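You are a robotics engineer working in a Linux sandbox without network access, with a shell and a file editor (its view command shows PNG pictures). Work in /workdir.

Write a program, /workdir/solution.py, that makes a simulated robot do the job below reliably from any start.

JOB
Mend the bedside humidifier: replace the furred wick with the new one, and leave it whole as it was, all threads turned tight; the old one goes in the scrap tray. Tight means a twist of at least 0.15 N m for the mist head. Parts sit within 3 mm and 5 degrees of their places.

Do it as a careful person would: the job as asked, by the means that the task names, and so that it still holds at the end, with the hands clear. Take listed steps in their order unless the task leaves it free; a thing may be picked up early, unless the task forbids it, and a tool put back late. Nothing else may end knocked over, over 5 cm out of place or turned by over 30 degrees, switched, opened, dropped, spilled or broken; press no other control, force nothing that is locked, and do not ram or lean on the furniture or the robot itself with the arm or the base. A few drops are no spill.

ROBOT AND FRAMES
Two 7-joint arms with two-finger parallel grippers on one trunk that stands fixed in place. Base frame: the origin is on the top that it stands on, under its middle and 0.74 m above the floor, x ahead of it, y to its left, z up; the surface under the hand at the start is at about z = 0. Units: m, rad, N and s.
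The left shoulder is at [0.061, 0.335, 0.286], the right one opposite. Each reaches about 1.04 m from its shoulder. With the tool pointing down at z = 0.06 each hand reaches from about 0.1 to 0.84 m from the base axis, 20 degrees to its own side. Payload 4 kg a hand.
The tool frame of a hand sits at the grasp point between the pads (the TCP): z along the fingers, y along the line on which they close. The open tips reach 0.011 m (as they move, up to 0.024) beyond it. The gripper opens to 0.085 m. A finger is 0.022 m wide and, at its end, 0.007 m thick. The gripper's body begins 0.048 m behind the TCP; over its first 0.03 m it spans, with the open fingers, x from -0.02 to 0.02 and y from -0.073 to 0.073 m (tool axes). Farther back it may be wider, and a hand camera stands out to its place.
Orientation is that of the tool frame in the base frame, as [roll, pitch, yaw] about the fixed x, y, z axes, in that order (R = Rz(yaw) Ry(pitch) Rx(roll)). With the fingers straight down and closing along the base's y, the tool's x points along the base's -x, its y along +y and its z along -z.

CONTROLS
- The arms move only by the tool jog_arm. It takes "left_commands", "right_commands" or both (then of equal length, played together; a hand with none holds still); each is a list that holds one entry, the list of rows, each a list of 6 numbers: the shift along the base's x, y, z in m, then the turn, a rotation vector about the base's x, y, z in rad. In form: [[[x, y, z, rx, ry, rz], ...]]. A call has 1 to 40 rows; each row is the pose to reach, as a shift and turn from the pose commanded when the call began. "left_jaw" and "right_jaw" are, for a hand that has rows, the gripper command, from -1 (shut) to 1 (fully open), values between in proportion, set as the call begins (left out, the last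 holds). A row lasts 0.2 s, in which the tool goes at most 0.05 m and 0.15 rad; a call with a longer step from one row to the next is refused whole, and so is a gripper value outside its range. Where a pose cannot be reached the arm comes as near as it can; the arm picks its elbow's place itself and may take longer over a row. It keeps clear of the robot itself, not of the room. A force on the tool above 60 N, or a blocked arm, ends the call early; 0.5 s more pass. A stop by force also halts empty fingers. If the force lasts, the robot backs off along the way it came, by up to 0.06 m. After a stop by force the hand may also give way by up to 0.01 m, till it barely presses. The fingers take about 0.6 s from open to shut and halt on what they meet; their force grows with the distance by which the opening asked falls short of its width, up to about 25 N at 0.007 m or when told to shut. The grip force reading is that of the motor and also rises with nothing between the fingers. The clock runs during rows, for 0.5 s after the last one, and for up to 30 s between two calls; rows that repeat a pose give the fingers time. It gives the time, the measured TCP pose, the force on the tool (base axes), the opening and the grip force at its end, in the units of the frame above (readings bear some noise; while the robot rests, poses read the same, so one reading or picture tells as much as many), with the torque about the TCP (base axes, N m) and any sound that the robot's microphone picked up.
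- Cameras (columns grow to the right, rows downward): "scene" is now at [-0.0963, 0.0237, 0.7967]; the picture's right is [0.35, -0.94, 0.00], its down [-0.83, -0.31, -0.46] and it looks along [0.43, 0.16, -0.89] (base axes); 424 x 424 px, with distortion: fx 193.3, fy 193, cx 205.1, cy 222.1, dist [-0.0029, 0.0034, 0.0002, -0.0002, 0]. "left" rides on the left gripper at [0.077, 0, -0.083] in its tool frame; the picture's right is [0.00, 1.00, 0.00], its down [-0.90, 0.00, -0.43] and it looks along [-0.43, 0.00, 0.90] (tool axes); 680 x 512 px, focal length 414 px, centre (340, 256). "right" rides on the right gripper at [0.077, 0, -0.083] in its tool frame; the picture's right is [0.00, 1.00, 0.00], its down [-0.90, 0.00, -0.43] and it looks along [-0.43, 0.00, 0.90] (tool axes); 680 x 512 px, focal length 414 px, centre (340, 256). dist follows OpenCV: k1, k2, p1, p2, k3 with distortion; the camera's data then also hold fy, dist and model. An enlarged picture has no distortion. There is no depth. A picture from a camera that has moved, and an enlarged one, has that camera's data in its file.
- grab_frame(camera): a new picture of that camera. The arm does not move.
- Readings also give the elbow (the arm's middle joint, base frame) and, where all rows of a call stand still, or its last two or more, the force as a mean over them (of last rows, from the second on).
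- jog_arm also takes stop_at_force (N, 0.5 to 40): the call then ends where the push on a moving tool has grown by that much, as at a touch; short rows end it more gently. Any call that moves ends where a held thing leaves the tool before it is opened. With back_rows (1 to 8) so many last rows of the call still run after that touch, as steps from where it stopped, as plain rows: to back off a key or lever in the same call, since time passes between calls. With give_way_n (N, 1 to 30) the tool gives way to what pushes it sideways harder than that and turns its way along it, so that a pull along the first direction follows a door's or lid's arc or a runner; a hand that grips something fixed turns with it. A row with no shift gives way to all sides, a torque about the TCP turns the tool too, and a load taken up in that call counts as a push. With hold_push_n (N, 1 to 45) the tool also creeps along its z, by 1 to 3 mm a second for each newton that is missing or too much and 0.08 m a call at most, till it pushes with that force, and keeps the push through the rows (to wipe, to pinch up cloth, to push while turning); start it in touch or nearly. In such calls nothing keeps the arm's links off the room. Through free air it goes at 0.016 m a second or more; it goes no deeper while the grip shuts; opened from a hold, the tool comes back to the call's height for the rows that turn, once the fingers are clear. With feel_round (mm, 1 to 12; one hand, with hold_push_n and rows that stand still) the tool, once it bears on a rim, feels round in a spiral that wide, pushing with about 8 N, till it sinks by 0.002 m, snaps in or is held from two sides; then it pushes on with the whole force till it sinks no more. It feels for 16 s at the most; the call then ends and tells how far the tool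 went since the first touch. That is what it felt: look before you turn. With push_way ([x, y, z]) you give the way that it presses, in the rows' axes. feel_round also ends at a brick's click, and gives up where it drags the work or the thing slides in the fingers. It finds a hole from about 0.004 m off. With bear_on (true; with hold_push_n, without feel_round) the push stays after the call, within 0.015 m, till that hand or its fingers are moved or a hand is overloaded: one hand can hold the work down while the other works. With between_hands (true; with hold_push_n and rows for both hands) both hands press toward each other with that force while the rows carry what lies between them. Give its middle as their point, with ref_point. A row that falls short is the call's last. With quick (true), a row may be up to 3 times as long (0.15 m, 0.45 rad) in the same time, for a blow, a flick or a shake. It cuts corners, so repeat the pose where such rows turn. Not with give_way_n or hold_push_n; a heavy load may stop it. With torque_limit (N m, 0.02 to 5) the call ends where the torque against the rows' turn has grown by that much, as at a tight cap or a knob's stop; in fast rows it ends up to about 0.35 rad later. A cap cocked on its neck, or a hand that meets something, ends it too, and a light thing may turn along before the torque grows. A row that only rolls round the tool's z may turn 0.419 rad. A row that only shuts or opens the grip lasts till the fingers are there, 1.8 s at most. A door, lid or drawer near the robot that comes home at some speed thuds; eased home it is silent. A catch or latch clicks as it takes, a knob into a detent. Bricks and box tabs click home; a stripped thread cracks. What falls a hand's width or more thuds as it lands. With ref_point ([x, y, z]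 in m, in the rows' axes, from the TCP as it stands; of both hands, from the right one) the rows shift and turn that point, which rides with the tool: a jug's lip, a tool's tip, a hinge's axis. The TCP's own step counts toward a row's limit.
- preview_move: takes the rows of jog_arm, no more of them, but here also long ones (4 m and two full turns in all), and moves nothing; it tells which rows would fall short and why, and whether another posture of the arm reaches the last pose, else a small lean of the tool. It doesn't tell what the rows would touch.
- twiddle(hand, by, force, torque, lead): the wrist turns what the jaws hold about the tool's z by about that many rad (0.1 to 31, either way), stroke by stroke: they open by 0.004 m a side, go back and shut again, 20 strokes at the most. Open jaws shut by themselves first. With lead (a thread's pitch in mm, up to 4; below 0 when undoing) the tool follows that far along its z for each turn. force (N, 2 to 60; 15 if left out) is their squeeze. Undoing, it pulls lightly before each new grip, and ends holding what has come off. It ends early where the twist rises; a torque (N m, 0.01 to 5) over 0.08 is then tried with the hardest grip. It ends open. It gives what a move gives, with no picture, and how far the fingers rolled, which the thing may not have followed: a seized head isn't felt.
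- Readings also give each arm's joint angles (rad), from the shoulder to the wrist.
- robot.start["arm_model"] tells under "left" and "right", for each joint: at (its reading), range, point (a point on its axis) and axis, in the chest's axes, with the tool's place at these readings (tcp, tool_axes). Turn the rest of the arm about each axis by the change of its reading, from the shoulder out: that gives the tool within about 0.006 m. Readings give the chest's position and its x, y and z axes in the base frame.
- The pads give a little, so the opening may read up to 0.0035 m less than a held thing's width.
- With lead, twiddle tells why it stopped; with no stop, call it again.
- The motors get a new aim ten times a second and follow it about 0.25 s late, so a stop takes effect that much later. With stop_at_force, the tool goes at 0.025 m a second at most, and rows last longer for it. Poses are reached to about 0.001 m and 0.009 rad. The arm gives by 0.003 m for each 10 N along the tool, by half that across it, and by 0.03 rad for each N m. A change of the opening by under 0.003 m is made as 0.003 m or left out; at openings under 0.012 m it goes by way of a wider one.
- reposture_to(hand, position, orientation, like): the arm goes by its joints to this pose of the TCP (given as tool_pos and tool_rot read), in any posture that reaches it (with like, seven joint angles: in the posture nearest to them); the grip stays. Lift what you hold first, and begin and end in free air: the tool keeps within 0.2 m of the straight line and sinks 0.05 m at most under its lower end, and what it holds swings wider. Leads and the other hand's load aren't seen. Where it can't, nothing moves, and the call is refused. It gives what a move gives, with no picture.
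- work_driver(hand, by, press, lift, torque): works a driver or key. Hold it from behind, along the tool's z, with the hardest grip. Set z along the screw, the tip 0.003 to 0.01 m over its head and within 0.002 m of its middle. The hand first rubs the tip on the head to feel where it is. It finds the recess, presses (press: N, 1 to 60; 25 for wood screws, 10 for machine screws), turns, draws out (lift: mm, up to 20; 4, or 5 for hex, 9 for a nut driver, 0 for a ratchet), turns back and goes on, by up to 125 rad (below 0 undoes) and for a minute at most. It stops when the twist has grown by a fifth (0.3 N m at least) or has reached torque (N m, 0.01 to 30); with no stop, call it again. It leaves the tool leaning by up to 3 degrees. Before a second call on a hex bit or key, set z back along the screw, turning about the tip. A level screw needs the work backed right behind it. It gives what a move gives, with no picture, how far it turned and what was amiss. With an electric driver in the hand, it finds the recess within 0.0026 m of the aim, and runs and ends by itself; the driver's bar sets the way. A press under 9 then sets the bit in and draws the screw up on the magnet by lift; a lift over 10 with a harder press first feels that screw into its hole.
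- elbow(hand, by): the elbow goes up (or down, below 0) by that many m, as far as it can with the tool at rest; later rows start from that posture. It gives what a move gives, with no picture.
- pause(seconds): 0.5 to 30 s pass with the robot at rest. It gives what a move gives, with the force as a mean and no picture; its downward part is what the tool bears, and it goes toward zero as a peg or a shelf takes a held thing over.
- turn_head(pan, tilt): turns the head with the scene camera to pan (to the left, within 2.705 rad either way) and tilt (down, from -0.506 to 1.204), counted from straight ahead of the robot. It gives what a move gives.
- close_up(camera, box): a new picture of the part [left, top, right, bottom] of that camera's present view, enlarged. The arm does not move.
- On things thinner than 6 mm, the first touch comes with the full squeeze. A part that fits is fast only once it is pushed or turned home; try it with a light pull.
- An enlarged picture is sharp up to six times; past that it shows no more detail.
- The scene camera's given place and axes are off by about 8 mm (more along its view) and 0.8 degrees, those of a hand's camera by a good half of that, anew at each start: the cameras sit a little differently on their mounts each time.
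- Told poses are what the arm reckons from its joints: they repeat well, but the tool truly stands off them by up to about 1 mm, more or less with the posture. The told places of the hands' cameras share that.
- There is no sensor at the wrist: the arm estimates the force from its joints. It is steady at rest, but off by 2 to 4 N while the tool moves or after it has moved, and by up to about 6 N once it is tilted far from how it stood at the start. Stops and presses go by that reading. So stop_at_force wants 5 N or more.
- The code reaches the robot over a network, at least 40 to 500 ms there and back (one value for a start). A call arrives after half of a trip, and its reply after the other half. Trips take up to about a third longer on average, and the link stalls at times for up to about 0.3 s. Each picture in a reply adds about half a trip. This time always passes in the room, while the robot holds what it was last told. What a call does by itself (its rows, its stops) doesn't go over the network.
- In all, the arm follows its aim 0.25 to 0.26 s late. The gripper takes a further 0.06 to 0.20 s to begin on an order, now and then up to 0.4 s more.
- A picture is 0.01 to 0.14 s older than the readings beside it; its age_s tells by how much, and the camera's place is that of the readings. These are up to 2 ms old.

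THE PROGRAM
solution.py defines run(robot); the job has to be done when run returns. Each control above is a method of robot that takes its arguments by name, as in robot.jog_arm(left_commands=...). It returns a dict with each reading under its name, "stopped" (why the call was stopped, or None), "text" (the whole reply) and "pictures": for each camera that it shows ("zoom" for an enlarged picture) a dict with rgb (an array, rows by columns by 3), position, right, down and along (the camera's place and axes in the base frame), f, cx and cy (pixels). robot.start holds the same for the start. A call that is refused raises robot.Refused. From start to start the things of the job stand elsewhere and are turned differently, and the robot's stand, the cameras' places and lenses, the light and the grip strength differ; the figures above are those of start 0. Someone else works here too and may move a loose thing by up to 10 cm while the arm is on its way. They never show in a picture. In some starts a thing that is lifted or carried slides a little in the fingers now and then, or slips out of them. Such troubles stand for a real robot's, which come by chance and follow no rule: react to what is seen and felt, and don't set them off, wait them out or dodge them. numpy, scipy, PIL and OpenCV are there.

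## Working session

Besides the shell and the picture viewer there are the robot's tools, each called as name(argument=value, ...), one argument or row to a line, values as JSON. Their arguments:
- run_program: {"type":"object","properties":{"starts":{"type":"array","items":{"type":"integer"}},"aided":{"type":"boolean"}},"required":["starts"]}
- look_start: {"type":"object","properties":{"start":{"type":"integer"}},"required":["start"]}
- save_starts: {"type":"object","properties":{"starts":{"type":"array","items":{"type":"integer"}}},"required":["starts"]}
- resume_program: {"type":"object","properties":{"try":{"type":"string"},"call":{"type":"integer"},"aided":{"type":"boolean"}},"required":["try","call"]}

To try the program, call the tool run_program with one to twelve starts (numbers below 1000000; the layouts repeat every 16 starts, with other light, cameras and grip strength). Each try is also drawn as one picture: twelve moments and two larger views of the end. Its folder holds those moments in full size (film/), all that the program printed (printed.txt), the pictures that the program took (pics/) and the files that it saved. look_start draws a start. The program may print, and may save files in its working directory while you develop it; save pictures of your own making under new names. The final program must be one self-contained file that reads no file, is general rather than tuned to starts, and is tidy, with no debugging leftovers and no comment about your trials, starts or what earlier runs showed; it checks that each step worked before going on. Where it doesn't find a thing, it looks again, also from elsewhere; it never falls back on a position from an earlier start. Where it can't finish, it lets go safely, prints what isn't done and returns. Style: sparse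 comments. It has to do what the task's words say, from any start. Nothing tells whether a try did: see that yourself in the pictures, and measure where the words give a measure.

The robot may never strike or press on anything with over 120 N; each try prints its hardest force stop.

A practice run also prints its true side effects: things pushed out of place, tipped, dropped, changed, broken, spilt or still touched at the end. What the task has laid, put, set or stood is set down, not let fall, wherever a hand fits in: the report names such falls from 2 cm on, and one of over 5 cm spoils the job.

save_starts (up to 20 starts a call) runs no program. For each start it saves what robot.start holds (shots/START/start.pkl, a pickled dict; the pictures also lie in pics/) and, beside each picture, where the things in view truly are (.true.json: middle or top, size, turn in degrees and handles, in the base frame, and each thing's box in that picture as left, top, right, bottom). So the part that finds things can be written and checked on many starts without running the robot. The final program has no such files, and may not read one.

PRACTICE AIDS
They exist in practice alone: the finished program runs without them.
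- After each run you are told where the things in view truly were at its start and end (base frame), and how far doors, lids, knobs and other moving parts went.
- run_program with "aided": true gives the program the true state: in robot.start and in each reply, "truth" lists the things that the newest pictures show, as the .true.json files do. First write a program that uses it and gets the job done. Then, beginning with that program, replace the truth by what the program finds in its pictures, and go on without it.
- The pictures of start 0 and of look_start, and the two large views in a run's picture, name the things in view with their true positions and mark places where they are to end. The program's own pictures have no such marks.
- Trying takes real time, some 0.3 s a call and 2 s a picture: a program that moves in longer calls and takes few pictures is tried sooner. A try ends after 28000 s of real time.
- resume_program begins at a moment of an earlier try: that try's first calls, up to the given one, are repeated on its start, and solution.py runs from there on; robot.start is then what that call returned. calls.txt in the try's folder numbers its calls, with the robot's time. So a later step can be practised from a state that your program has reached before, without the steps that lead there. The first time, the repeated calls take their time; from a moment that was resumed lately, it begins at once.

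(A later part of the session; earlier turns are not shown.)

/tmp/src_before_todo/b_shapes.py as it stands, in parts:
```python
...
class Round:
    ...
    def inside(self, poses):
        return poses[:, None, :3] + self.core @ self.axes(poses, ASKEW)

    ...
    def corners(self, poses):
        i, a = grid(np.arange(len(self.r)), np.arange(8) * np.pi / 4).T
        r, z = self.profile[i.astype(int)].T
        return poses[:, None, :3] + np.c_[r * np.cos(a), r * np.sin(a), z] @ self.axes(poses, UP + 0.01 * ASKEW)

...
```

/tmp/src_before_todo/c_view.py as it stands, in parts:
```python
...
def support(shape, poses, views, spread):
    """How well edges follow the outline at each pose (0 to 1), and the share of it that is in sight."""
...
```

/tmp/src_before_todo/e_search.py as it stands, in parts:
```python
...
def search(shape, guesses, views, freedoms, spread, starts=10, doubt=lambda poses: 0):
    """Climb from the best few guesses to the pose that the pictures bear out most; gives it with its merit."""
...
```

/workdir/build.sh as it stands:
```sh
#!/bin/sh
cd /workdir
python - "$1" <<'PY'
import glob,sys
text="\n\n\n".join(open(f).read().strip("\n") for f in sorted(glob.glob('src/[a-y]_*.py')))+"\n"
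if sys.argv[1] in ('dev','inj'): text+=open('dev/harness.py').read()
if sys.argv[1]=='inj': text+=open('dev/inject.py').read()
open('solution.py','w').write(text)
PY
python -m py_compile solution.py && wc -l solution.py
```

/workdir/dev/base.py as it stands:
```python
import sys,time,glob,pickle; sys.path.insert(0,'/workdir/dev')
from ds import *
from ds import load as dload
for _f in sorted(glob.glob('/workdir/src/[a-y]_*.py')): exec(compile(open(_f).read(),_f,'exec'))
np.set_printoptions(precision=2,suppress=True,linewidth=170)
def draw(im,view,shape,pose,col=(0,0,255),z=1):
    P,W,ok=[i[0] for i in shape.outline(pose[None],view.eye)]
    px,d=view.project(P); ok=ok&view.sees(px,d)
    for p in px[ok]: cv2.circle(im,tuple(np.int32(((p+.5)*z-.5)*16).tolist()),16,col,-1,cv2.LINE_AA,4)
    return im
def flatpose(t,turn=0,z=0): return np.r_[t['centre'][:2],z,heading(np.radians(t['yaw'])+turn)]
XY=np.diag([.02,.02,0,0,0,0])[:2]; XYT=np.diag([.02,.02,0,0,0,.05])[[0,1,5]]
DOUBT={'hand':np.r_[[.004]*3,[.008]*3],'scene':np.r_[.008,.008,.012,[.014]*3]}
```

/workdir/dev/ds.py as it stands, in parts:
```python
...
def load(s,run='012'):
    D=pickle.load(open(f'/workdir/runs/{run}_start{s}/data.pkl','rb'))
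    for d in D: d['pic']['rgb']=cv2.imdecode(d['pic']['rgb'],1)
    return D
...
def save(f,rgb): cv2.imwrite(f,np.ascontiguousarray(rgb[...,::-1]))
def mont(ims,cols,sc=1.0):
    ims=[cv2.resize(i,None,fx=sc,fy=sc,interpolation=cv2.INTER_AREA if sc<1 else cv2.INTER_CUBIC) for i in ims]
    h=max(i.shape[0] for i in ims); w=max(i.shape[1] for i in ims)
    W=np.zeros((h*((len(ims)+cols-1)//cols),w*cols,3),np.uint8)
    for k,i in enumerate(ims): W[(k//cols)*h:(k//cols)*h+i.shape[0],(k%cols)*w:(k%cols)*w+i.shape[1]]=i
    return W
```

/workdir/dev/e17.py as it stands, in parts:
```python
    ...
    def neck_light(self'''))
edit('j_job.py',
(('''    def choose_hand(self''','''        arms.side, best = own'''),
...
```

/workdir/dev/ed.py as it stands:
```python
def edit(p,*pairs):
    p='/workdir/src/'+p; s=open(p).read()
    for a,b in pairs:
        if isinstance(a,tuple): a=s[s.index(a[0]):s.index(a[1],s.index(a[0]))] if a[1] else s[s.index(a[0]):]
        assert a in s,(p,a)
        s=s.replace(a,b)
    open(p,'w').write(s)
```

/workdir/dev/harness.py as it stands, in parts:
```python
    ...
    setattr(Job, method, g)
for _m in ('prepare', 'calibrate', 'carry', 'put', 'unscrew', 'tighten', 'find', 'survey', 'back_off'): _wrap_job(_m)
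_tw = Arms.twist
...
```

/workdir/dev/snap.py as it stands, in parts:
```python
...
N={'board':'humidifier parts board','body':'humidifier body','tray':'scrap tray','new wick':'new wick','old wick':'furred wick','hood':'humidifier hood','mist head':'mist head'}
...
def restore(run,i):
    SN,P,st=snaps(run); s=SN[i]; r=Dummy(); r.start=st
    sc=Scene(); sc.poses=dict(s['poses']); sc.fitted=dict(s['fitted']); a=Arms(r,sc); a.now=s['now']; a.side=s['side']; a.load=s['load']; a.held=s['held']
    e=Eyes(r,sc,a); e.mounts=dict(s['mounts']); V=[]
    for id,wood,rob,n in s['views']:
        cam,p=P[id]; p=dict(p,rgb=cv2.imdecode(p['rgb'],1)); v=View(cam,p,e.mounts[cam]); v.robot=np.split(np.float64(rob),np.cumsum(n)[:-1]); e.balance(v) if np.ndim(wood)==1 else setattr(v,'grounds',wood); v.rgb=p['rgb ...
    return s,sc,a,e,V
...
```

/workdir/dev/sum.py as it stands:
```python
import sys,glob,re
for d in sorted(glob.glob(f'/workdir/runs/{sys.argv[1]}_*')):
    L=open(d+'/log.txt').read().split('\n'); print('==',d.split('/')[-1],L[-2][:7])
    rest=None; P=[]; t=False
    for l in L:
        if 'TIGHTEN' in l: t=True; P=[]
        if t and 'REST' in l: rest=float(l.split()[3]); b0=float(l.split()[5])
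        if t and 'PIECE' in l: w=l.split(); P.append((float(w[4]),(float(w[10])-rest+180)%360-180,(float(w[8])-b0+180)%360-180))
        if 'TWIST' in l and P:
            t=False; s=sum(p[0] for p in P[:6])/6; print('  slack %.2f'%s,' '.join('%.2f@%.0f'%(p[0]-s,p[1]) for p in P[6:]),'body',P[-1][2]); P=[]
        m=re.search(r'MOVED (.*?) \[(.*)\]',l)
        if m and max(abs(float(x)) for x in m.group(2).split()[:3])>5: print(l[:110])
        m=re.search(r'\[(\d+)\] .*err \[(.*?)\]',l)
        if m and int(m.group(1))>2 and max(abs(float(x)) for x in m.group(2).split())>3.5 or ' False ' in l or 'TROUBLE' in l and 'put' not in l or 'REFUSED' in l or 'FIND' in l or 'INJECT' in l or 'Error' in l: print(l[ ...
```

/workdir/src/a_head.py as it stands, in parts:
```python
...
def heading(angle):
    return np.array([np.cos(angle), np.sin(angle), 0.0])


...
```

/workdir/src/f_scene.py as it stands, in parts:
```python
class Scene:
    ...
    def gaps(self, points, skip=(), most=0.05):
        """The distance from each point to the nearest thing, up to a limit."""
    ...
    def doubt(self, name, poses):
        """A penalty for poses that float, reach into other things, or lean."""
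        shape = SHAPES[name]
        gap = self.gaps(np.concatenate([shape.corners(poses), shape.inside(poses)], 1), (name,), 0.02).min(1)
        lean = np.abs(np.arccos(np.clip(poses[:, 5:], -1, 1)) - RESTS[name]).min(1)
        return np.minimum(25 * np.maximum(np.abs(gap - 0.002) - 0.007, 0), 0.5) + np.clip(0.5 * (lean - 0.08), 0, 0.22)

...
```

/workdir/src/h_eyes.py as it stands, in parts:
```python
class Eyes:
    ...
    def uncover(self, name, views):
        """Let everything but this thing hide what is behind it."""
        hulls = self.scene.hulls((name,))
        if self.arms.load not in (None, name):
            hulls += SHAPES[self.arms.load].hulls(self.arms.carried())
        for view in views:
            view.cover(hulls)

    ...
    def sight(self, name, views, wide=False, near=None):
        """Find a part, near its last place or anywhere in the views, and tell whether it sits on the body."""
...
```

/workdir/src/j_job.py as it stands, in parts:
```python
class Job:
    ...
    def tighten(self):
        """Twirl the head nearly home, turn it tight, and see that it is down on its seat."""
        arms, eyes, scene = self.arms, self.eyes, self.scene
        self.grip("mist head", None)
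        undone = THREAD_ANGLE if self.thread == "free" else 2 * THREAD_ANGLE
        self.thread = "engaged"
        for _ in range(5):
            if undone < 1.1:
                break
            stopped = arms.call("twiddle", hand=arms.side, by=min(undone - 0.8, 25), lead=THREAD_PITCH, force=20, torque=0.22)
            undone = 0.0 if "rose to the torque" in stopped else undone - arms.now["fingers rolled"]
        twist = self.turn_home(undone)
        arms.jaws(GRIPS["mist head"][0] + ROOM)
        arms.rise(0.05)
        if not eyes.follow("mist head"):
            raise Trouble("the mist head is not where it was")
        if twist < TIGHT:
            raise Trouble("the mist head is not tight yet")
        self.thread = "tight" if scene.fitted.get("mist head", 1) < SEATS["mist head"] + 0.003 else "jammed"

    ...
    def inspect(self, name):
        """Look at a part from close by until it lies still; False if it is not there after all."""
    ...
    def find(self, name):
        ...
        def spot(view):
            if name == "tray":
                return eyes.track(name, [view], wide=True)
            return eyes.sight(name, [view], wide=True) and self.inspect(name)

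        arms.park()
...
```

```bash
cd /workdir/dev && python - <<'E'
from ed import edit
edit('j_job.py',('''            return eyes.sight(name, [view], wide=True) and self.inspect(name)
''','''            while eyes.sight(name, [view], wide=True):
                if self.inspect(name):
                    return True
            return False
'''))
E
cd .. && sed -i "s/'find', 'survey', 'back_off')/'find', 'inspect', 'survey', 'back_off')/" dev/harness.py && sed -i 's/^_SALT.*/_SALT, _NSLIP, _NMOVE, _MAXT = 0, 2, 2, 6/' dev/inject.py && ./build.sh inj && awk '$1>420' runs/020_start25/log.txt | grep -v "preview\|grasps\|placings" | cut -c1-180 | head -70
```

```text
1720 solution.py
 421.1   #162 jog_ l 4 {left_jaw: 1.0} [385.2 -11.3 175.7] F [ 0.1 -0.7  0.3] Tz 0.01 w 0.0851 g 0.1   
 421.1  [33] sight mist head () [] True [0.86] err [-0.8 -0.7  0.1] tilt 0/0 fitted 0.2s
 424.8   #167 jog_ l 5 {left_jaw: 0.46} [385.  -11.4 175.3] F [-0.1 -0.5  0.4] Tz 0.0 w 0.0623 g 0.1   
 429.0   #168 jog_ l 17 {stop_at_force: 9} [385.  -12.3 124.5] F [ 0.5 -0.2  1.8] Tz 0.07 w 0.0623 g 0.0   
 431.3   #169 jog_ l 5 {left_jaw: -1.0} [385.8 -11.6 125.2] F [2.9 0.1 0.9] Tz 0.09 w 0.0423 g 36.1   
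 496.9   #170 twid l 0 {by: 18.05, lead: 2.0, force: 20, torque: 0.22} [386.9 -11.  120.7] F [ 1.  -0.1  0.8] Tz 0.02 w 0.0637 g 0.1  16.232 
 519.0   #171 twid l 0 {by: 1.82, lead: 2.0, force: 20, torque: 0.22} [386.9 -10.4 120.1] F [ 0.3 -0.3  0.9] Tz 0.04 w 0.0637 g 0.1  1.815 
 523.1   #172 jog_ l 16 {left_jaw: 0.46} [386.7 -10.1 120.7] F [-0.2  0.6  0.4] Tz 0.05 w 0.0637 g 0.0   
 526.9   #173 jog_ l 15 {left_jaw: 0.46} [387.  -10.6 119.9] F [-0.1 -0.3  0.9] Tz -0.05 w 0.0637 g 0.1   
 530.7   #174 jog_ l 15 {left_jaw: 0.46} [386.8 -10.6 120.1] F [ 0.  -0.4  0.4] Tz 0.07 w 0.0637 g 0.1   
 532.5   #175 jog_ l 5 {left_jaw: -1.0} [386.7 -11.  120. ] F [ 0.  -0.4  0.5] Tz 0.08 w 0.0423 g 35.8   
 535.1   #176 jog_ l 9 {hold_push_n: 9} [386.7 -11.  120. ] F [-1.3 -0.2  8. ] Tz 0.06 w 0.0423 g 35.9   
 535.1    PIECE 0.0 Tz 0.06 head -166.0 body -48.0 rel 118.0 Fz 8.0
 536.6   #177 jog_ l 4 {hold_push_n: 9} [386.6 -10.9 120. ] F [-2.2  1.9 10.1] Tz -0.01 w 0.0423 g 35.5   
 536.6    PIECE -0.1405111843077519 Tz -0.01 head -174.0 body -48.0 rel 126.0 Fz 10.1
 538.3   #178 jog_ l 4 {hold_push_n: 9} [386.6 -10.9 119.9] F [-1.9  2.2 10.1] Tz 0.04 w 0.0423 g 36.4   
 538.3    PIECE -0.1405111843077519 Tz 0.04 head 178.0 body -48.0 rel 134.0 Fz 10.1
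 539.8   #179 jog_ l 4 {hold_push_n: 9} [386.6 -10.8 119.9] F [-1.8  2.2  8.6] Tz 0.05 w 0.0423 g 35.9   
 539.8    PIECE -0.1405111843077519 Tz 0.05 head 170.0 body -48.0 rel 142.0 Fz 8.6
 541.4   #180 jog_ l 4 {hold_push_n: 9} [386.7 -10.7 119.8] F [-1.3  2.4  8.6] Tz -0.03 w 0.0423 g 35.7   
 541.4    PIECE -0.1405111843077519 Tz -0.03 head 162.0 body -48.0 rel 150.0 Fz 8.6
 543.0   #181 jog_ l 4 {hold_push_n: 9} [386.7 -10.7 119.8] F [-1.6  1.2  8.7] Tz -0.08 w 0.0423 g 35.7   
 543.0    PIECE -0.1405111843077519 Tz -0.08 head 154.0 body -48.0 rel 158.0 Fz 8.7
 545.1   #182 jog_ l 7 {hold_push_n: 9} [386.8 -10.6 119.7] F [-2.8  1.5  9.7] Tz -0.01 w 0.0423 g 35.5   
 545.1    PIECE -0.25 Tz -0.01 head 140.0 body -48.0 rel 172.0 Fz 9.7
 546.7   MOVED humidifier body [ 1. -2.  0. -5.  0.]
 546.7   MOVED new wick [ 1. -1.  0. -5.  0.]
 546.7   #183 jog_ l 4 {hold_push_n: 9} [387.8 -11.6 119.5] F [-0.6  0.7  8.6] Tz 0.27 w 0.0423 g 35.6   
 546.7    PIECE -0.12 Tz 0.27 head 133.0 body -53.0 rel 174.0 Fz 8.6
 548.3   MOVED humidifier body [-1. -1.  0. -5.  0.]
 548.3   MOVED new wick [-1. -2.  0. -5.  0.]
 548.3   #184 jog_ l 4 {hold_push_n: 9} [387.  -12.8 119.6] F [-3.5  0.2 11.6] Tz 0.11 w 0.0423 g 36.1   
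 548.3    PIECE -0.12 Tz 0.11 head 126.0 body -58.0 rel 176.0 Fz 11.6
 549.8   MOVED humidifier body [ 0.  1.  0. -5.  0.]
 549.8   MOVED new wick [-1.  1.  0. -5.  0.]
 549.8   #185 jog_ l 4 {hold_push_n: 9} [386.3 -12.3 119.5] F [-4.2  0.1 10.2] Tz 0.13 w 0.0423 g 35.8   
 549.8    PIECE -0.12 Tz 0.13 head 120.0 body -63.0 rel 177.0 Fz 10.2
 551.5   MOVED humidifier body [ 0.  0.  0. -5.  0.]
 551.5   MOVED new wick [ 1.  1.  0. -5.  0.]
 551.5   #186 jog_ l 4 {hold_push_n: 9} [386.5 -11.5 119.4] F [-0.2 -1.2  6.5] Tz 0.15 w 0.0423 g 35.4   
 551.5    PIECE -0.1 Tz 0.15 head 114.0 body -68.0 rel 178.0 Fz 6.5
 553.0   MOVED humidifier body [ 0.  0.  0. -5.  0.]
 553.0   MOVED new wick [ 0. -1.  0. -5.  0.]
 553.0   #187 jog_ l 4 {hold_push_n: 9} [386.6 -12.  119.3] F [-2.6 -1.1 10.2] Tz -0.01 w 0.0423 g 35.5   
 553.0    PIECE -0.1 Tz -0.01 head 108.0 body -73.0 rel 179.0 Fz 10.2
 554.7   MOVED humidifier body [ 0.  1.  0. -5.  0.]
 554.7   MOVED new wick [-1.  1.  0. -5.  0.]
 554.7   #188 jog_ l 4 {hold_push_n: 9} [386.4 -11.3 119.3] F [-4.4 -1.1  9.8] Tz 0.1 w 0.0423 g 35.6   
 554.7    PIECE -0.1 Tz 0.1 head 103.0 body -78.0 rel 179.0 Fz 9.8
 556.8   #189 jog_ l 5 {left_jaw: 0.46} [386.9 -10.1 114.9] F [ 0.1 -0.9  1. ] Tz 0.13 w 0.0616 g 0.0   
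 558.4   #190 jog_ l 4 {} [386.6  -9.8 165.1] F [-0.8 -0.5 -0.1] Tz 0.03 w 0.0616 g 0.1   
 558.4  [34] sight mist head () [] True [0.87] err [-0.4 -1.   0.1] tilt 0/0 fitted 0.2s
 558.4 TROUBLE tighten the mist head is not tight yet
 558.4 TWIST [0.387, -0.011, 0.105] -181.0 -78.0
 558.4 BACK_OFF left
 561.0   #193 jog_ l 4 {} [387.3 -10.7 209.7] F [-0.1  0.  -0.5] Tz 0.06 w 0.0616 g 0.1   
 561.0 SURVEY left
 569.1   #195 jog_ l 35 {left_jaw: 1.0} [299.7 560.7 399.9] F [-0.6 -1.1  0.6] Tz 0.07 w 0.0851 g 0.0   
 571.2   #196 repo l 0 {} [299.8 560.4 400. ] F [-0.5 -0.9  1.1] Tz 0.05 w 0.0851 g 0.1   
 571.2  [35] track body () [] True [0.73] err [-0.5 -1.4]  0.0s
 571.2 TIGHTEN left
 571.2    REST rel 179.0 body -78.0
 578.8   #199 jog_ l 30 {left_jaw: 1.0} [386.3 -12.5 168.9] F [ 0.1 -1.1  0.4] Tz 0.14 w 0.0851 g 0.0   
 578.8  [36] sight mist head () [] True [0.88] err [-0.7 -1.1 -0. ] tilt 0/0 fitted 0.2s
 582.4   #204 jog_ l 5 {left_jaw: 0.46} [386.3 -12.5 169.1] F [ 0.1 -1.   0.4] Tz 0.13 w 0.0623 g 0.0   
 586.6   #205 jog_ l 17 {stop_at_force: 9} [386.5 -12.4 118.2] F [-0.1 -1.1  0.6] Tz 0.09 w 0.0623 g 0.0   
 588.4   #206 jog_ l 5 {left_jaw: -1.0} [386.8 -12.  118.7] F [-0.3 -1.5  0.7] Tz -0.06 w 0.0423 g 35.7   
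 653.6   MOVED humidifier body [-14.  -1.   0. 130.   0.]
 653.6   MOVED new wick [-15.  -1.   0. 130.   0.]
 653.6   #207 twid l 0 {by: 25, lead: 2.0, force: 20, torque: 0.22} [372.  -17.2 124.1] F [-1.1 -0.3  0.3] Tz 0.01 w 0.0637 g 0.1  16.581 
```

```bash
cd /workdir && python dev/sum.py 020 | grep -a "==\|slack"; grep "REST" runs/020_start25/log.txt;  awk '$1>653' runs/020_start25/log.txt | grep "PIECE\|twid\|TWIST" | cut -c1-180; for r in 016 017 018; do python dev/sum.py $r | grep -a "==\|slack" | paste -sd' ' | sed 's/== /\n/g'; done; grep -h -A14 "UNSCREW" runs/020_start25/log.txt | cut -c1-170
```

```text
== 020_start16 
== 020_start17  573.6 
  slack -0.06 0.15@6 0.39@12 0.24@15 0.25@15 body -9.0
== 020_start19 
== 020_start20  590.3 
  slack -0.08 0.52@10 0.30@11 0.57@12 0.30@12 body -7.0
== 020_start23 
== 020_start25  745.9 
  slack 0.01 -0.01@6 0.27@8 0.10@10 0.12@11 0.14@12 -0.01@13 0.10@13 body -32.0
  slack 0.03 0.39@5 0.33@6 0.34@7 0.02@8 body 102.0
== 020_start26  571.8 
  slack 0.12 0.20@4 0.45@8 0.62@13 0.39@13 body -1.0
 126.9    REST rel 0.0 body -46.0
 417.8    REST rel 166.0 body -46.0
 571.2    REST rel 179.0 body -78.0
 653.6   #207 twid l 0 {by: 25, lead: 2.0, force: 20, torque: 0.22} [372.  -17.2 124.1] F [-1.1 -0.3  0.3] Tz 0.01 w 0.0637 g 0.1  16.581 
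 674.9   #208 twid l 0 {by: 20.32, lead: 2.0, force: 20, torque: 0.22} [374.8 -17.3 124.5] F [-0.1 -0.9  0.7] Tz 0.0 w 0.0637 g 0.1 the twist at the wrist rose to the torque asked 
 683.7    PIECE 0.0 Tz 0.04 head -130.0 body 50.0 rel 180.0 Fz 7.7
 686.3    PIECE -0.0 Tz 0.03 head -130.0 body 50.0 rel 180.0 Fz 9.6
 688.9    PIECE -0.0 Tz 0.03 head -130.0 body 50.0 rel 180.0 Fz 9.6
 691.4    PIECE -0.0 Tz 0.03 head -130.0 body 50.0 rel 180.0 Fz 9.6
 694.0    PIECE -0.0 Tz 0.02 head -130.0 body 50.0 rel 180.0 Fz 9.6
 696.6    PIECE -0.0 Tz 0.04 head -130.0 body 50.0 rel 180.0 Fz 7.7
 698.7    PIECE -0.25 Tz 0.42 head -143.0 body 41.0 rel 184.0 Fz 7.9
 700.3    PIECE -0.12 Tz 0.36 head -150.0 body 35.0 rel 185.0 Fz 9.6
 701.9    PIECE -0.12 Tz 0.37 head -156.0 body 30.0 rel 186.0 Fz 9.0
 703.5    PIECE -0.12 Tz 0.05 head -163.0 body 24.0 rel 187.0 Fz 9.9
 707.3 TWIST [0.376, -0.018, 0.105] 187.0 24.0

016_start0  506.9    slack 0.08 0.04@2 0.34@10 0.20@13 0.27@14 0.39@15 0.46@14 body -22.0 
016_start15  460.9    slack -0.02 0.03@1 0.28@9 0.40@13 0.31@13 0.23@13 0.35@13 body -4.0 
016_start3  
016_start4  485.6    slack 0.01 0.08@4 0.39@11 0.25@12 0.26@13 0.31@15 0.32@16 body -17.0 
016_start5  
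016_start6  514.1    slack -0.06 0.07@4 0.17@8 0.04@8 0.43@10 0.46@13 0.27@14 body 0.0 
016_start8  531.0    slack -0.17 -0.19@3 0.41@10 0.29@12 0.24@12 0.24@14 0.21@15 body -9.0 
016_start9  491.0    slack -0.07 -0.06@4 0.20@10 0.14@14 0.15@15 0.39@16 0.00@17 body -25.0

017_start10  542.5    slack -0.03 0.26@7 0.33@12 0.62@13 0.59@14 body -13.0 
017_start11  546.8    slack -0.16 0.50@9 0.39@11 0.46@12 0.26@12 body -3.0 
017_start12  512.0    slack 0.05 0.47@7 0.21@8 0.35@8 0.50@11 body -3.0 
017_start13  467.0    slack -0.06 0.24@7 0.46@13 0.27@13 0.16@15 body -11.0 
017_start18  544.8    slack 0.03 0.32@8 0.25@9 0.38@11 0.36@13 body -4.0 
017_start22  542.0    slack 0.19 0.40@11 0.31@13 0.28@14 0.61@14 body -2.0 
017_start3  528.0    slack -0.03 0.14@8 0.60@12 0.28@12 0.24@12 body -1.0 
017_start5  521.0    slack -0.19 0.39@7 0.25@7 0.40@10 0.48@13 body -1.0

018_start16  
018_start17  596.7    slack 0.31 0.33@0 0.42@0 0.60@0 -0.02@0 body -14.0 
018_start19  
018_start20  682.9    slack 0.14 0.54@1 0.48@1 0.32@1 0.32@1 body -29.0 
018_start23  
018_start25  
018_start26  
018_start30  626.8    slack 0.02 0.18@10 0.56@15 0.30@17 0.32@18 body -13.0
 126.9 UNSCREW left
 126.9    REST rel 0.0 body -46.0
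 129.4   #69 jog_ l 9 {hold_push_n: 9} [385.7 -11.9 119.3] F [-0.8  4.4  9.4] Tz 0.0 w 0.0441 g 36.0   
 129.4    PIECE 0.0 Tz 0.0 head -46.0 body -46.0 rel 0.0 Fz 9.4
 132.6   #70 jog_ l 12 {hold_push_n: 9} [385.7 -11.9 119.4] F [0.6 1.9 7.9] Tz -0.02 w 0.0441 g 35.7   
 132.6    PIECE 0.5 Tz -0.02 head -17.0 body -46.0 rel 331.0 Fz 7.9
 209.1   #71 twid l 0 {by: -25, lead: -2.0, force: 20} [385.9 -12.  124.5] F [ 1.2  0.5 -1.1] Tz 0.09 w 0.0648 g 0.1  -15.708 
 228.3   #72 twid l 0 {by: -25, lead: -2.0, force: 20} [384.8 -11.8 130.9] F [0.  0.4 0. ] Tz -0.02 w 0.0441 g 35.2 it has come off its thread and is still held -3.142 
 228.3 PUT aside left
 228.3  placings 10 1.31 [ 435.5 -129.5   40.8] az/pitch [-32.3   0. ] 0.1s
 232.4   #74 jog_ l 14 {} [397.6 -42.6 160.5] F [0.7 0.7 0.3] Tz 0.0 w 0.0441 g 35.2   
 236.1   #75 jog_ l 14 {} [ 426.9 -107.4  160.4] F [-0.6 -0.5 -0.1] Tz -0.03 w 0.0441 g 35.0   
 239.5   #76 jog_ l 13 {} [ 435.  -129.1  141.3] F [0.3 0.2 0.4] Tz 0.04 w 0.0441 g 35.6   
 239.5  [12] in_hand mist head () [] None [0.81] err [ 0.  -0.9  0.7] tilt 1/0  0.2s
 239.5  placings 10 0.55 [ 436.5 -129.7   40.7] az/pitch [-32.6   0.2] 0.1s
```

```bash
cd /workdir/dev && python - <<'E'
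from ed import edit
edit('j_job.py',('''        undone = THREAD_ANGLE if self.thread == "free" else 2 * THREAD_ANGLE
''','''        gap = scene.fitted["mist head"] - SEATS["mist head"]
        undone = THREAD_ANGLE if self.thread == "free" else 2 * np.pi * (1000 * gap - 0.8) / THREAD_PITCH
'''))
E
cd .. && ./build.sh inj
```

```text
1721 solution.py
```

run_program(
  starts=[16,19,23,21,24,27,28],
  aided=true,
)

```text
start 16: the program ran to its end; ended at 569 s after 241 calls; force stops 0; side effects: none; picture: runs/023_start16/film.png
truly, at the start (base frame, m): humidifier body middle [0.338, 0.161, 0.056], turned -131.0 degrees; new wick middle [0.106, 0.075, 0.053], turned -115.0 degrees; humidifier hood middle [0.338, 0.161, 0.119], turned -131.0 degrees; mist head middle [0.338, 0.161, 0.105], turned -131.0 degrees; scrap tray inside top [0.399, 0.382, 0.014], turned -122.0 degrees; humidifier leaflet middle [0.618, 0.001, 0.133], turned -135.0 degrees; humidifier parts board middle [0.33, 0.196, 0.016], turned -122.0 degrees; scrap tray middle [0.399, 0.382, 0.023], turned -122.0 degrees
truly, at the end (base frame, m): humidifier body middle [0.338, 0.161, 0.056], turned -144.0 degrees; humidifier hood middle [0.339, 0.161, 0.119], turned -134.0 degrees; mist head middle [0.338, 0.161, 0.105], turned 18.0 degrees; furred wick middle [0.4, 0.384, 0.025], turned -29.0 degrees; scrap tray inside top [0.4, 0.383, 0.014], turned -122.0 degrees; scrap tray middle [0.4, 0.383, 0.023], turned -122.0 degrees
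the hood slipped out; looking again
the old wick slipped out; looking again
The wick is replaced, the mist head is tight and the hood is back on.

start 19: the program ran to its end; ended at 702 s after 272 calls; force stops 0; side effects: hm furred was dropped, not set down; picture: runs/023_start19/film.png
truly, at the start (base frame, m): humidifier body middle [0.264, 0.084, 0.056], turned -133.0 degrees; new wick middle [0.265, -0.169, 0.053], turned -66.0 degrees; humidifier hood middle [0.264, 0.084, 0.119], turned -133.0 degrees; scrap tray inside top [0.244, 0.24, 0.014], turned -85.0 degrees; humidifier leaflet middle [0.595, -0.007, 0.133], turned -89.0 degrees; humidifier parts board middle [0.3, 0.049, 0.016], turned -85.0 degrees; scrap tray middle [0.244, 0.24, 0.023], turned -85.0 degrees
truly, at the end (base frame, m): humidifier body middle [0.265, 0.084, 0.056], turned -133.0 degrees; humidifier hood middle [0.265, 0.084, 0.119], turned 20.0 degrees; mist head middle [0.265, 0.084, 0.105], turned 64.0 degrees; furred wick middle [0.254, 0.222, 0.025], turned 2.0 degrees; scrap tray inside top [0.244, 0.24, 0.014], turned -85.0 degrees
the hood slipped out; looking again
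something is in the way to the old wick; looking again
the old wick slipped out; looking again
the fingers missed the new wick; looking again
The wick is replaced, the mist head is tight and the hood is back on.

start 23: the program ran to its end; ended at 429 s after 233 calls; force stops 0; side effects: none; picture: runs/023_start23/film.png
truly, at the start (base frame, m): humidifier body middle [0.324, 0.031, 0.056], turned -97.0 degrees; new wick middle [0.302, -0.162, 0.053], turned -7.0 degrees; humidifier hood middle [0.324, 0.031, 0.119], turned -97.0 degrees; scrap tray inside top [0.245, 0.227, 0.014], turned -80.0 degrees; humidifier leaflet middle [0.63, -0.095, 0.133], turned -89.0 degrees; scrap tray middle [0.245, 0.227, 0.023], turned -80.0 degrees; humidifier parts board middle [0.317, 0.041, 0.016], turned -80.0 degrees
truly, at the end (base frame, m): humidifier body middle [0.324, 0.031, 0.056], turned -97.0 degrees; new wick middle [0.302, -0.162, 0.053], turned -7.0 degrees; humidifier hood middle [0.417, 0.23, 0.048], turned 38.0 degrees; mist head middle [0.324, 0.031, 0.105], turned -97.0 degrees; scrap tray inside top [0.245, 0.227, 0.014], turned -80.0 degrees; humidifier leaflet middle [0.63, -0.095, 0.133], turned -89.0 degrees
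the hood slipped out; looking again
the hood is nowhere to be seen; looking again
the hood is nowhere to be seen; looking again
the hood is nowhere to be seen; looking again
the hood is nowhere to be seen; looking again
the hood is nowhere to be seen; looking again
the hood is nowhere to be seen; looking again
le "solution.py", line 1650, in g
    if _ST['cpu'] > _MAXT: raise RuntimeError('too many troubles')
                           ^^^^^^^^^^^^^^^^^^^^^^^^^^^^^^^^^^^^^^^
RuntimeError: too many troubles

start 21: the program ran to its end; ended at 707 s after 244 calls; force stops 0; side effects: none; picture: runs/023_start21/film.png
truly, at the start (base frame, m): humidifier body middle [0.271, -0.075, 0.056], turned -115.0 degrees; new wick middle [0.206, -0.204, 0.053], turned 43.0 degrees; humidifier hood middle [0.271, -0.075, 0.119], turned -115.0 degrees; mist head middle [0.271, -0.075, 0.105], turned -115.0 degrees; scrap tray inside top [0.299, 0.159, 0.014], turned -97.0 degrees; scrap tray middle [0.299, 0.159, 0.023], turned -97.0 degrees; humidifier leaflet middle [0.624, 0.029, 0.133], turned -88.0 degrees; humidifier parts board middle [0.314, -0.039, 0.016], turned -97.0 degrees
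truly, at the end (base frame, m): humidifier body middle [0.273, -0.076, 0.056], turned -123.0 degrees; humidifier hood middle [0.273, -0.076, 0.119], turned -114.0 degrees; mist head middle [0.273, -0.076, 0.105], turned 43.0 degrees; furred wick middle [0.295, 0.158, 0.025], turned 140.0 degrees; scrap tray inside top [0.297, 0.16, 0.014], turned -98.0 degrees
the mist head slipped out; looking again
the fingers missed the new wick; looking again
the new wick slipped out; looking again
the mist head slipped out; looking again
The wick is replaced, the mist head is tight and the hood is back on.

start 24: the program ran to its end; ended at 628 s after 234 calls; force stops 0; side effects: none; picture: runs/023_start24/film.png
truly, at the start (base frame, m): humidifier body middle [0.258, 0.04, 0.056], turned -74.0 degrees; new wick middle [0.221, -0.216, 0.053], turned 100.0 degrees; humidifier hood middle [0.258, 0.04, 0.119], turned -74.0 degrees; mist head middle [0.258, 0.04, 0.105], turned -74.0 degrees; scrap tray inside top [0.281, 0.216, 0.014], turned -91.0 degrees; humidifier leaflet middle [0.614, 0.178, 0.133], turned -91.0 degrees; scrap tray middle [0.281, 0.216, 0.023], turned -91.0 degrees; humidifier parts board middle [0.317, 0.02, 0.016], turned -91.0 degrees
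truly, at the end (base frame, m): humidifier body middle [0.259, 0.04, 0.056], turned -81.0 degrees; humidifier hood middle [0.26, 0.04, 0.119], turned -69.0 degrees; mist head middle [0.259, 0.04, 0.105], turned 140.0 degrees; furred wick middle [0.26, 0.221, 0.025], turned -19.0 degrees; scrap tray inside top [0.281, 0.216, 0.014], turned -91.0 degrees
the hood is not where it was; looking again
the mist head slipped out; looking again
the new wick slipped out; looking again
the hood slipped out; looking again
The wick is replaced, the mist head is tight and the hood is back on.

start 27: the program ran to its end; ended at 421 s after 197 calls; force stops 0; side effects: none; picture: runs/023_start27/film.png
truly, at the start (base frame, m): humidifier body middle [0.246, -0.086, 0.056], turned -63.0 degrees; new wick middle [0.261, 0.06, 0.053], turned -172.0 degrees; humidifier hood middle [0.246, -0.086, 0.119], turned -63.0 degrees; scrap tray inside top [0.233, 0.16, 0.014], turned -88.0 degrees; scrap tray middle [0.233, 0.16, 0.023], turned -88.0 degrees; humidifier leaflet middle [0.585, -0.191, 0.133], turned -90.0 degrees; humidifier parts board middle [0.278, -0.034, 0.016], turned -88.0 degrees
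truly, at the end (base frame, m): humidifier body middle [0.246, -0.086, 0.056], turned -63.0 degrees; new wick middle [0.261, 0.06, 0.053], turned -172.0 degrees; humidifier hood middle [0.276, -0.063, 0.114], turned -57.0 degrees; scrap tray inside top [0.233, 0.16, 0.014], turned -88.0 degrees; humidifier leaflet middle [0.585, -0.191, 0.133], turned -90.0 degrees
the fingers missed the hood; looking again
the hood slipped out; looking again
the hood is nowhere to be seen; looking again
the hood is nowhere to be seen; looking again
the hood is nowhere to be seen; looking again
the hood is nowhere to be seen; looking again
the hood is nowhere to be seen; looking again
le "solution.py", line 1650, in g
    if _ST['cpu'] > _MAXT: raise RuntimeError('too many troubles')
                           ^^^^^^^^^^^^^^^^^^^^^^^^^^^^^^^^^^^^^^^
RuntimeError: too many troubles

start 28: the program ran to its end; ended at 306 s after 108 calls; force stops 0; side effects: none; picture: runs/023_start28/film.png
truly, at the start (base frame, m): humidifier body middle [0.277, 0.015, 0.056], turned -137.0 degrees; new wick middle [0.286, -0.094, 0.053], turned -15.0 degrees; humidifier hood middle [0.277, 0.015, 0.119], turned -137.0 degrees; scrap tray inside top [0.239, 0.172, 0.014], turned -90.0 degrees; humidifier leaflet middle [0.585, -0.033, 0.133], turned -83.0 degrees; humidifier parts board middle [0.281, -0.023, 0.016], turned -90.0 degrees; scrap tray middle [0.239, 0.172, 0.023], turned -90.0 degrees
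truly, at the end (base frame, m): humidifier body middle [0.277, 0.015, 0.056], turned -137.0 degrees; new wick middle [0.286, -0.094, 0.053], turned -15.0 degrees; humidifier hood middle [0.361, 0.117, 0.051], turned -142.0 degrees; mist head middle [0.48, -0.157, 0.022], turned 169.0 degrees; furred wick middle [0.277, 0.015, 0.075], turned -137.0 degrees; scrap tray inside top [0.239, 0.172, 0.014], turned -90.0 degrees
the hood slipped out; looking again
the mist head slipped out; looking again
there is no way to get there; looking again
there is no way to get there; looking again
there is no way to get there; looking again
there is no way to get there; looking again
there is no way to get there; looking again
le "solution.py", line 1650, in g
    if _ST['cpu'] > _MAXT: raise RuntimeError('too many troubles')
                           ^^^^^^^^^^^^^^^^^^^^^^^^^^^^^^^^^^^^^^^
RuntimeError: too many troubles
```

```bash
cd /workdir && awk '$1>66 && $1<175' runs/023_start23/log.txt | cut -c1-200 | grep -v "preview\|  #" | head -24; echo; awk '$1>70 && $1<200' runs/023_start27/log.txt | cut -c1-200 | grep -v "preview\|  #" | head -40; echo; grep -A100 "INJECT slip mist" runs/023_start28/log.txt | cut -c1-200 | grep -v "  #" | head -30
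```

```text
  67.5 TROUBLE put the hood slipped out
  67.5 TROUBLE carry the hood slipped out
  67.5 BACK_OFF right
  67.5 SURVEY right
  77.0  [5] track body () [] True [0.67] err [ 0.1 -0.2]  0.0s
  77.0 FIND hood right
  77.0  [6] sight hood () ['wide'] True [0.77, 0.63, 0.5] err [-6.1  1.8  0.8] tilt 126/127  1.7s
  77.0 INSPECT hood right
  77.0  [7] sight hood () ['wide'] True [0.77, 0.63, 0.5] err [-6.1  1.8  0.8] tilt 126/127  1.8s
  77.0 INSPECT hood right
  77.0  [8] sight hood () ['wide'] True [0.77, 0.63, 0.5] err [ 176.2 -468.2  -12.9] tilt 126/127  1.7s
  77.0 INSPECT hood right
  88.8  [9] sight hood () [] False [-0.01] err [ 176.2 -468.2  -12.9] tilt 126/127  0.2s
  88.8  [10] sight hood () ['wide', 'near'] False [0.03, -0.0, -0.0] err [ 176.2 -468.2  -12.9] tilt 126/127  2.7s
  88.8  [11] sight hood () ['wide'] False [0.77, 0.63, 0.5] None  1.7s
  88.8  [12] sight hood () ['wide'] True [0.74, 0.59, 0.48] err [ 10.6 -40.4 -14.7] tilt 137/127  1.8s
  88.8 INSPECT hood right
 100.4  [13] sight hood () [] False [0.22, 0.21] err [ 10.6 -40.4 -14.7] tilt 137/127  0.4s
 100.4  [14] sight hood () ['wide', 'near'] False [0.77, 0.74, 0.3] err [ 10.6 -40.4 -14.7] tilt 137/127  3.9s
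 100.4  [15] sight hood () ['wide'] False [0.74, 0.59, 0.48] None  1.7s
 112.4  [16] sight hood () ['wide'] False [-0.24] None  0.9s
 116.5  [17] sight hood () ['wide'] False [-0.22, -0.39] None  1.1s
 120.7  [18] sight hood () ['wide'] False [0.46, 0.38, 0.38] None  1.4s
 126.9  [19] sight hood () ['wide'] False [0.44, 0.31, 0.27] None  1.6s

  74.9  [4] track body () [] True [0.78, -0.59] err [ 1.4 -0.5]  0.2s
  74.9 CARRY hood aside right
  74.9  grasps hood aside right 6 1.53 az/pitch [45.5  0. ] held [ 0.  0. 45.] 0.4s
  74.9  grasps hood aside right 6 1.53 az/pitch [45.5  0. ] held [ 0.  0. 45.] 0.4s
  82.3  [5] sight hood () [] True [0.81] err [ 1.1 -0.3  0.6] tilt 0/0 fitted 0.3s
  82.3  grasps hood aside right 6 1.38 az/pitch [45.3  0. ] held [ 0.  0. 45.] 0.4s
  91.4 PUT aside right
  91.4  placings 10 1.19 [358.2  17.8  96. ] az/pitch [45.3  0. ] 0.1s
  93.2 INJECT slip hood [255.4 -78.3 180.4]
  96.1 TROUBLE put the hood slipped out
  96.1 TROUBLE carry the hood slipped out
  96.1 BACK_OFF right
  96.1 SURVEY right
 102.4  [6] track body () [] True [0.44] err [ 8.2 10.1]  0.1s
 102.4  [7] sight mist head () ['wide'] False [0.07, -0.46] err [ 8.2 10.1  0. ] tilt 0/0 fitted 0.7s
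 102.4 FIND hood right
 102.4  [8] sight hood () ['wide'] False [0.37, 0.25, 0.24] None  2.4s
 102.4  [9] sight hood () ['wide'] False [0.34, 0.16, 0.11] None  2.4s
 112.6  [10] sight hood () ['wide'] False [0.29, 0.23, 0.14] None  2.1s
 118.7  [11] sight hood () ['wide'] False [0.31, 0.22, 0.08] None  3.0s
 124.8  [12] sight hood () ['wide'] False [0.22, 0.21, 0.12] None  2.6s
 132.8  [13] sight hood () ['wide'] False [0.42, 0.2, 0.19] None  2.3s
 138.5  [14] sight hood () ['wide'] False [0.26, 0.23, 0.19] None  2.6s
 144.1  [15] sight hood () ['wide'] False [0.28, 0.26, 0.25] None  2.4s
 152.1  [16] sight hood () ['wide'] False [-0.12] None  1.1s
 156.9  [17] sight hood () ['wide'] False [0.38, 0.14, 0.0] None  1.9s
 156.9 TROUBLE find the hood is nowhere to be seen
 156.9 BACK_OFF right
 156.9 SURVEY right
 168.8  [18] track body () [] True [0.44] err [8.4 9.9]  0.0s
 168.8  [19] sight mist head () ['wide'] False [0.06, -0.45] err [8.4 9.9 0. ] tilt 0/0 fitted 0.7s
 168.8 FIND hood right
 168.8  [20] sight hood () ['wide'] False [0.37, 0.25, 0.23] None  2.6s
 168.8  [21] sight hood () ['wide'] False [0.34, 0.18, 0.08] None  2.3s
 179.0  [22] sight hood () ['wide'] False [0.2, 0.15, -0.08] None  2.0s
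 185.1  [23] sight hood () ['wide'] False [0.28, 0.14, 0.06] None  3.0s
 191.5  [24] sight hood () ['wide'] False [0.3, 0.25, 0.17] None  2.6s
 199.5  [25] sight hood () ['wide'] False [0.43, 0.27, 0.21] None  2.3s

 261.6 INJECT slip mist head [295.2  -6.4 147.9]
 265.2 TROUBLE put the mist head slipped out
 265.2 TROUBLE carry the mist head slipped out
 265.2 BACK_OFF right
 266.7 SURVEY right
 284.7  [17] track body () [] True [0.76] err [ 1.1 -0.4]  0.0s
 284.7  [19] track body () [] True [0.76] err [ 1.1 -0.4]  0.0s
 284.7  [18] sight old wick () ['wide'] True [0.76, 0.54] err [ 1.1 -0.4  0. ] tilt 0/0 fitted 0.0s
 284.7 FIND mist head right
 284.7  [20] sight mist head () ['wide'] True [0.78, 0.47, -0.44] err [ 2.5 -2.8  0. ] tilt 90/90  0.8s
 284.7 INSPECT mist head right
 292.2  [21] sight mist head () [] True [0.82] err [ 0.8 -2.1  0. ] tilt 90/90  0.3s
 292.2 CARRY mist head aside right
 292.2  grasps mist head aside right 0  0.2s
 292.2  grasps mist head aside left 0  0.5s
 292.2  grasps mist head aside right 0  0.2s
 292.2 TROUBLE carry there is no way to get there
 292.2 BACK_OFF right
 292.2 SURVEY right
 300.3  [22] track body () [] True [0.76] err [ 1.1 -0.4]  0.0s
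 300.3  [24] track body () [] True [0.76] err [ 1.1 -0.4]  0.0s
 300.3  [23] sight old wick () ['wide'] True [0.76, 0.53] err [ 1.1 -0.4  0. ] tilt 0/0 fitted 0.0s
 300.3 CARRY mist head aside right
 300.3  grasps mist head aside right 0  0.2s
 300.3  grasps mist head aside left 0  0.5s
 300.3  grasps mist head aside right 0  0.2s
 300.3 TROUBLE carry there is no way to get there
 300.3 BACK_OFF right
 300.3 SURVEY right
 300.3  [25] track body () [] True [0.75] err [ 1.1 -0.4]  0.0s
```

```bash
cd /workdir && Z=0.75 C=3 python dev/snap.py 023_start27:8,13,17 023_start23:6 023_start28:21; python - <<'E'
import pickle
s=pickle.load(open('/workdir/runs/023_start27/snap.pkl','rb'))[0][8]; print(s['truth']['humidifier hood'])
s=pickle.load(open('/workdir/runs/023_start28/snap.pkl','rb'))[0][22]; print(s['poses'])
E
```

```text
023_start27[8] sight hood () ['wide'] False [0.37, 0.25, 0.24, 0.2, 0.11] err None tilt False/37  2.0s
023_start27[13] sight hood () ['wide'] False [0.42, 0.2, 0.19, 0.07, 0.06] err None tilt False/37  1.8s
023_start27[17] sight hood () ['wide'] False [0.38, 0.14, 0.0, -0.06, -0.28] err None tilt False/37  1.4s
023_start23[6] sight hood () ['wide'] True [0.77, 0.63, 0.5, 0.43, 0.26] err [-6.1  1.8  0.8] tilt 126/127  1.4s
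023_start28[21] sight mist head () [] True [0.82] err [ 0.8 -2.1  0. ] tilt 90/90  0.2s
{'name': 'humidifier hood', 'centre': [0.276, -0.063, 0.114], 'size': [0.112, 0.112, 0.082], 'yaw': -57.0, 'tilt': 37, 'foot_top_z': [0.044, 0.184]}
{'mast': array([0., 0., 0., 1., 0., 0.]), 'board': array([ 0.28103984, -0.02420795,  0.        , -0.00278028,  0.99999614,
        0.        ]), 'leaflet': array([ 0.58481622, -0.0326983 ,  0.        ,  0.13132959, -0.99133876,
        0.        ]), 'body': array([0.27805102, 0.01463003, 0.01      , 0.        , 0.        ,
       1.        ]), 'tray': array([ 2.39037272e-01,  1.70223733e-01,  1.00000000e-02, -2.57430575e-04,
        9.99999967e-01,  0.00000000e+00]), 'new wick': array([ 0.28664337, -0.09473337,  0.053     ,  0.        ,  0.        ,
        1.        ]), 'socket 1': array([ 0.22122072, -0.17428827,  0.01      ,  0.        ,  0.        ,
        1.        ]), 'socket 2': array([ 0.3207856 , -0.17514134,  0.01      ,  0.        ,  0.        ,
        1.        ]), 'hood': array([0.36119121, 0.11666372, 0.051     , 0.        , 0.        ,
       1.        ]), 'mist head': array([ 4.80839612e-01, -1.59122046e-01,  2.20000000e-02,  1.97697164e-01,
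        9.80263144e-01,  6.12323400e-17])}
```

View /workdir/v/a.png

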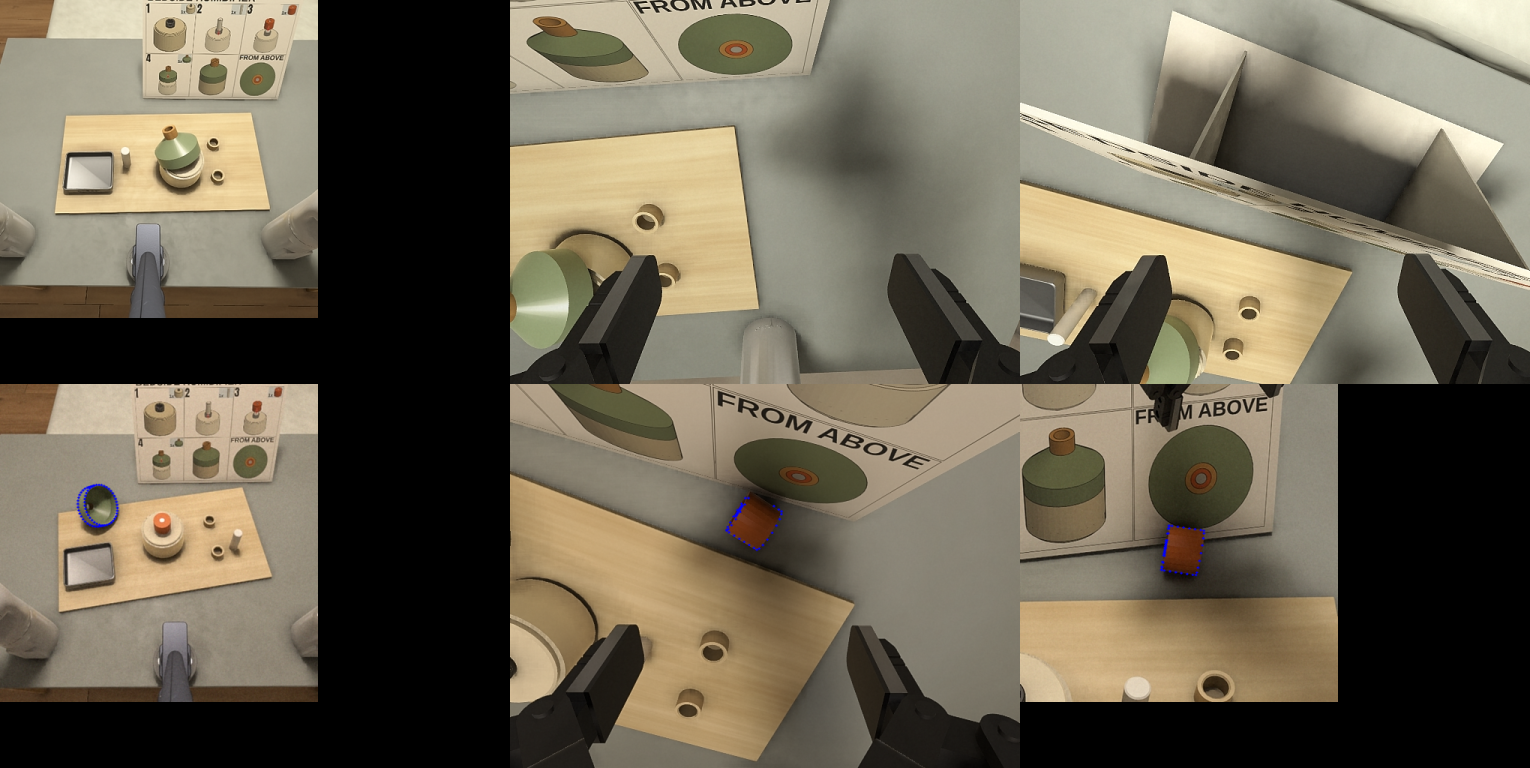

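```bash
cd /workdir && grep -A4 "INSPECT hood" runs/023_start23/log.txt | grep preview | head -4 | cut -c1-220; cat > dev/t23.py <<'E'
from snap import *
ims=[]
for arg in sys.argv[1:]:
    run,i=arg.split(':'); s,sc,a,e,V=restore(run,int(i)); name=s['name']; T=s['truth'][N[name]]; t=np.radians(T['tilt'])
    G=np.array([np.r_[T['centre'],np.sin(t)*heading(h)+np.cos(t)*UP] for h in np.arange(36)*np.pi/18])
    for cover in (0,1):
        e.uncover(name,V) if cover else [v.cover([]) for v in V]
        p,m=search(SHAPES[name],G,V,FREE,0.003,4)
        print(cover,p,'merit',round(m,2),'support',support(SHAPES[name],p[None],V,0.0005),'doubt',sc.doubt(name,p[None]),'gaps',1000*sc.gaps(SHAPES[name].corners(p[None]),(name,),0.02).min(),1000*sc.gaps(SHAPES[name].inside(p[None]),(name,),0.02).min())
    for v in V: im=v.rgb.copy(); draw(im,v,SHAPES[name],p); ims.append(im)
save('v/a.png',mont(ims,len(ims),1))
E
python dev/t23.py 023_start27:8 018_start25:9
```

```text
  77.0   preview right hand would fall short: row 8, 9 (row 8: joint 6 at its end (1 is at the shoulder); short by 0.078 m and 0.175 rad; another posture of the arm reaches the 
  77.0   preview right hand would fall short: row 10 (row 10: joint 4, 6 at its end (1 is at the shoulder); short by 0.015 m and 0.017 rad; another posture of the arm reaches th
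  77.0   preview right hand would fall short: row 8, 9 (row 8: joint 6 at its end (1 is at the shoulder); short by 0.078 m and 0.175 rad; another posture of the arm reaches the 
  77.0   preview right hand would fall short: row 10 (row 10: joint 4, 6 at its end (1 is at the shoulder); short by 0.015 m and 0.017 rad; another posture of the arm reaches th
0 [ 0.27 -0.06  0.12  0.47  0.37  0.8 ] merit 0.7 support (array([0.83]), array([1.])) doubt [0.5] gaps -12.265821446455556 -16.050825653670497
1 [ 0.28 -0.06  0.11  0.49  0.35  0.8 ] merit 0.7 support (array([0.82]), array([0.99])) doubt [0.56] gaps -11.664820066519018 -18.78974353293028
0 [ 0.38 -0.04  0.12 -0.01 -0.44  0.9 ] merit 0.66 support (array([0.79]), array([1.])) doubt [0.19] gaps 3.277166776311411 -3.577644745116559
1 [ 0.38 -0.04  0.12 -0.01 -0.44  0.9 ] merit 0.67 support (array([0.78]), array([1.])) doubt [0.19] gaps 3.191396485870421 -1.9558489966881032
```

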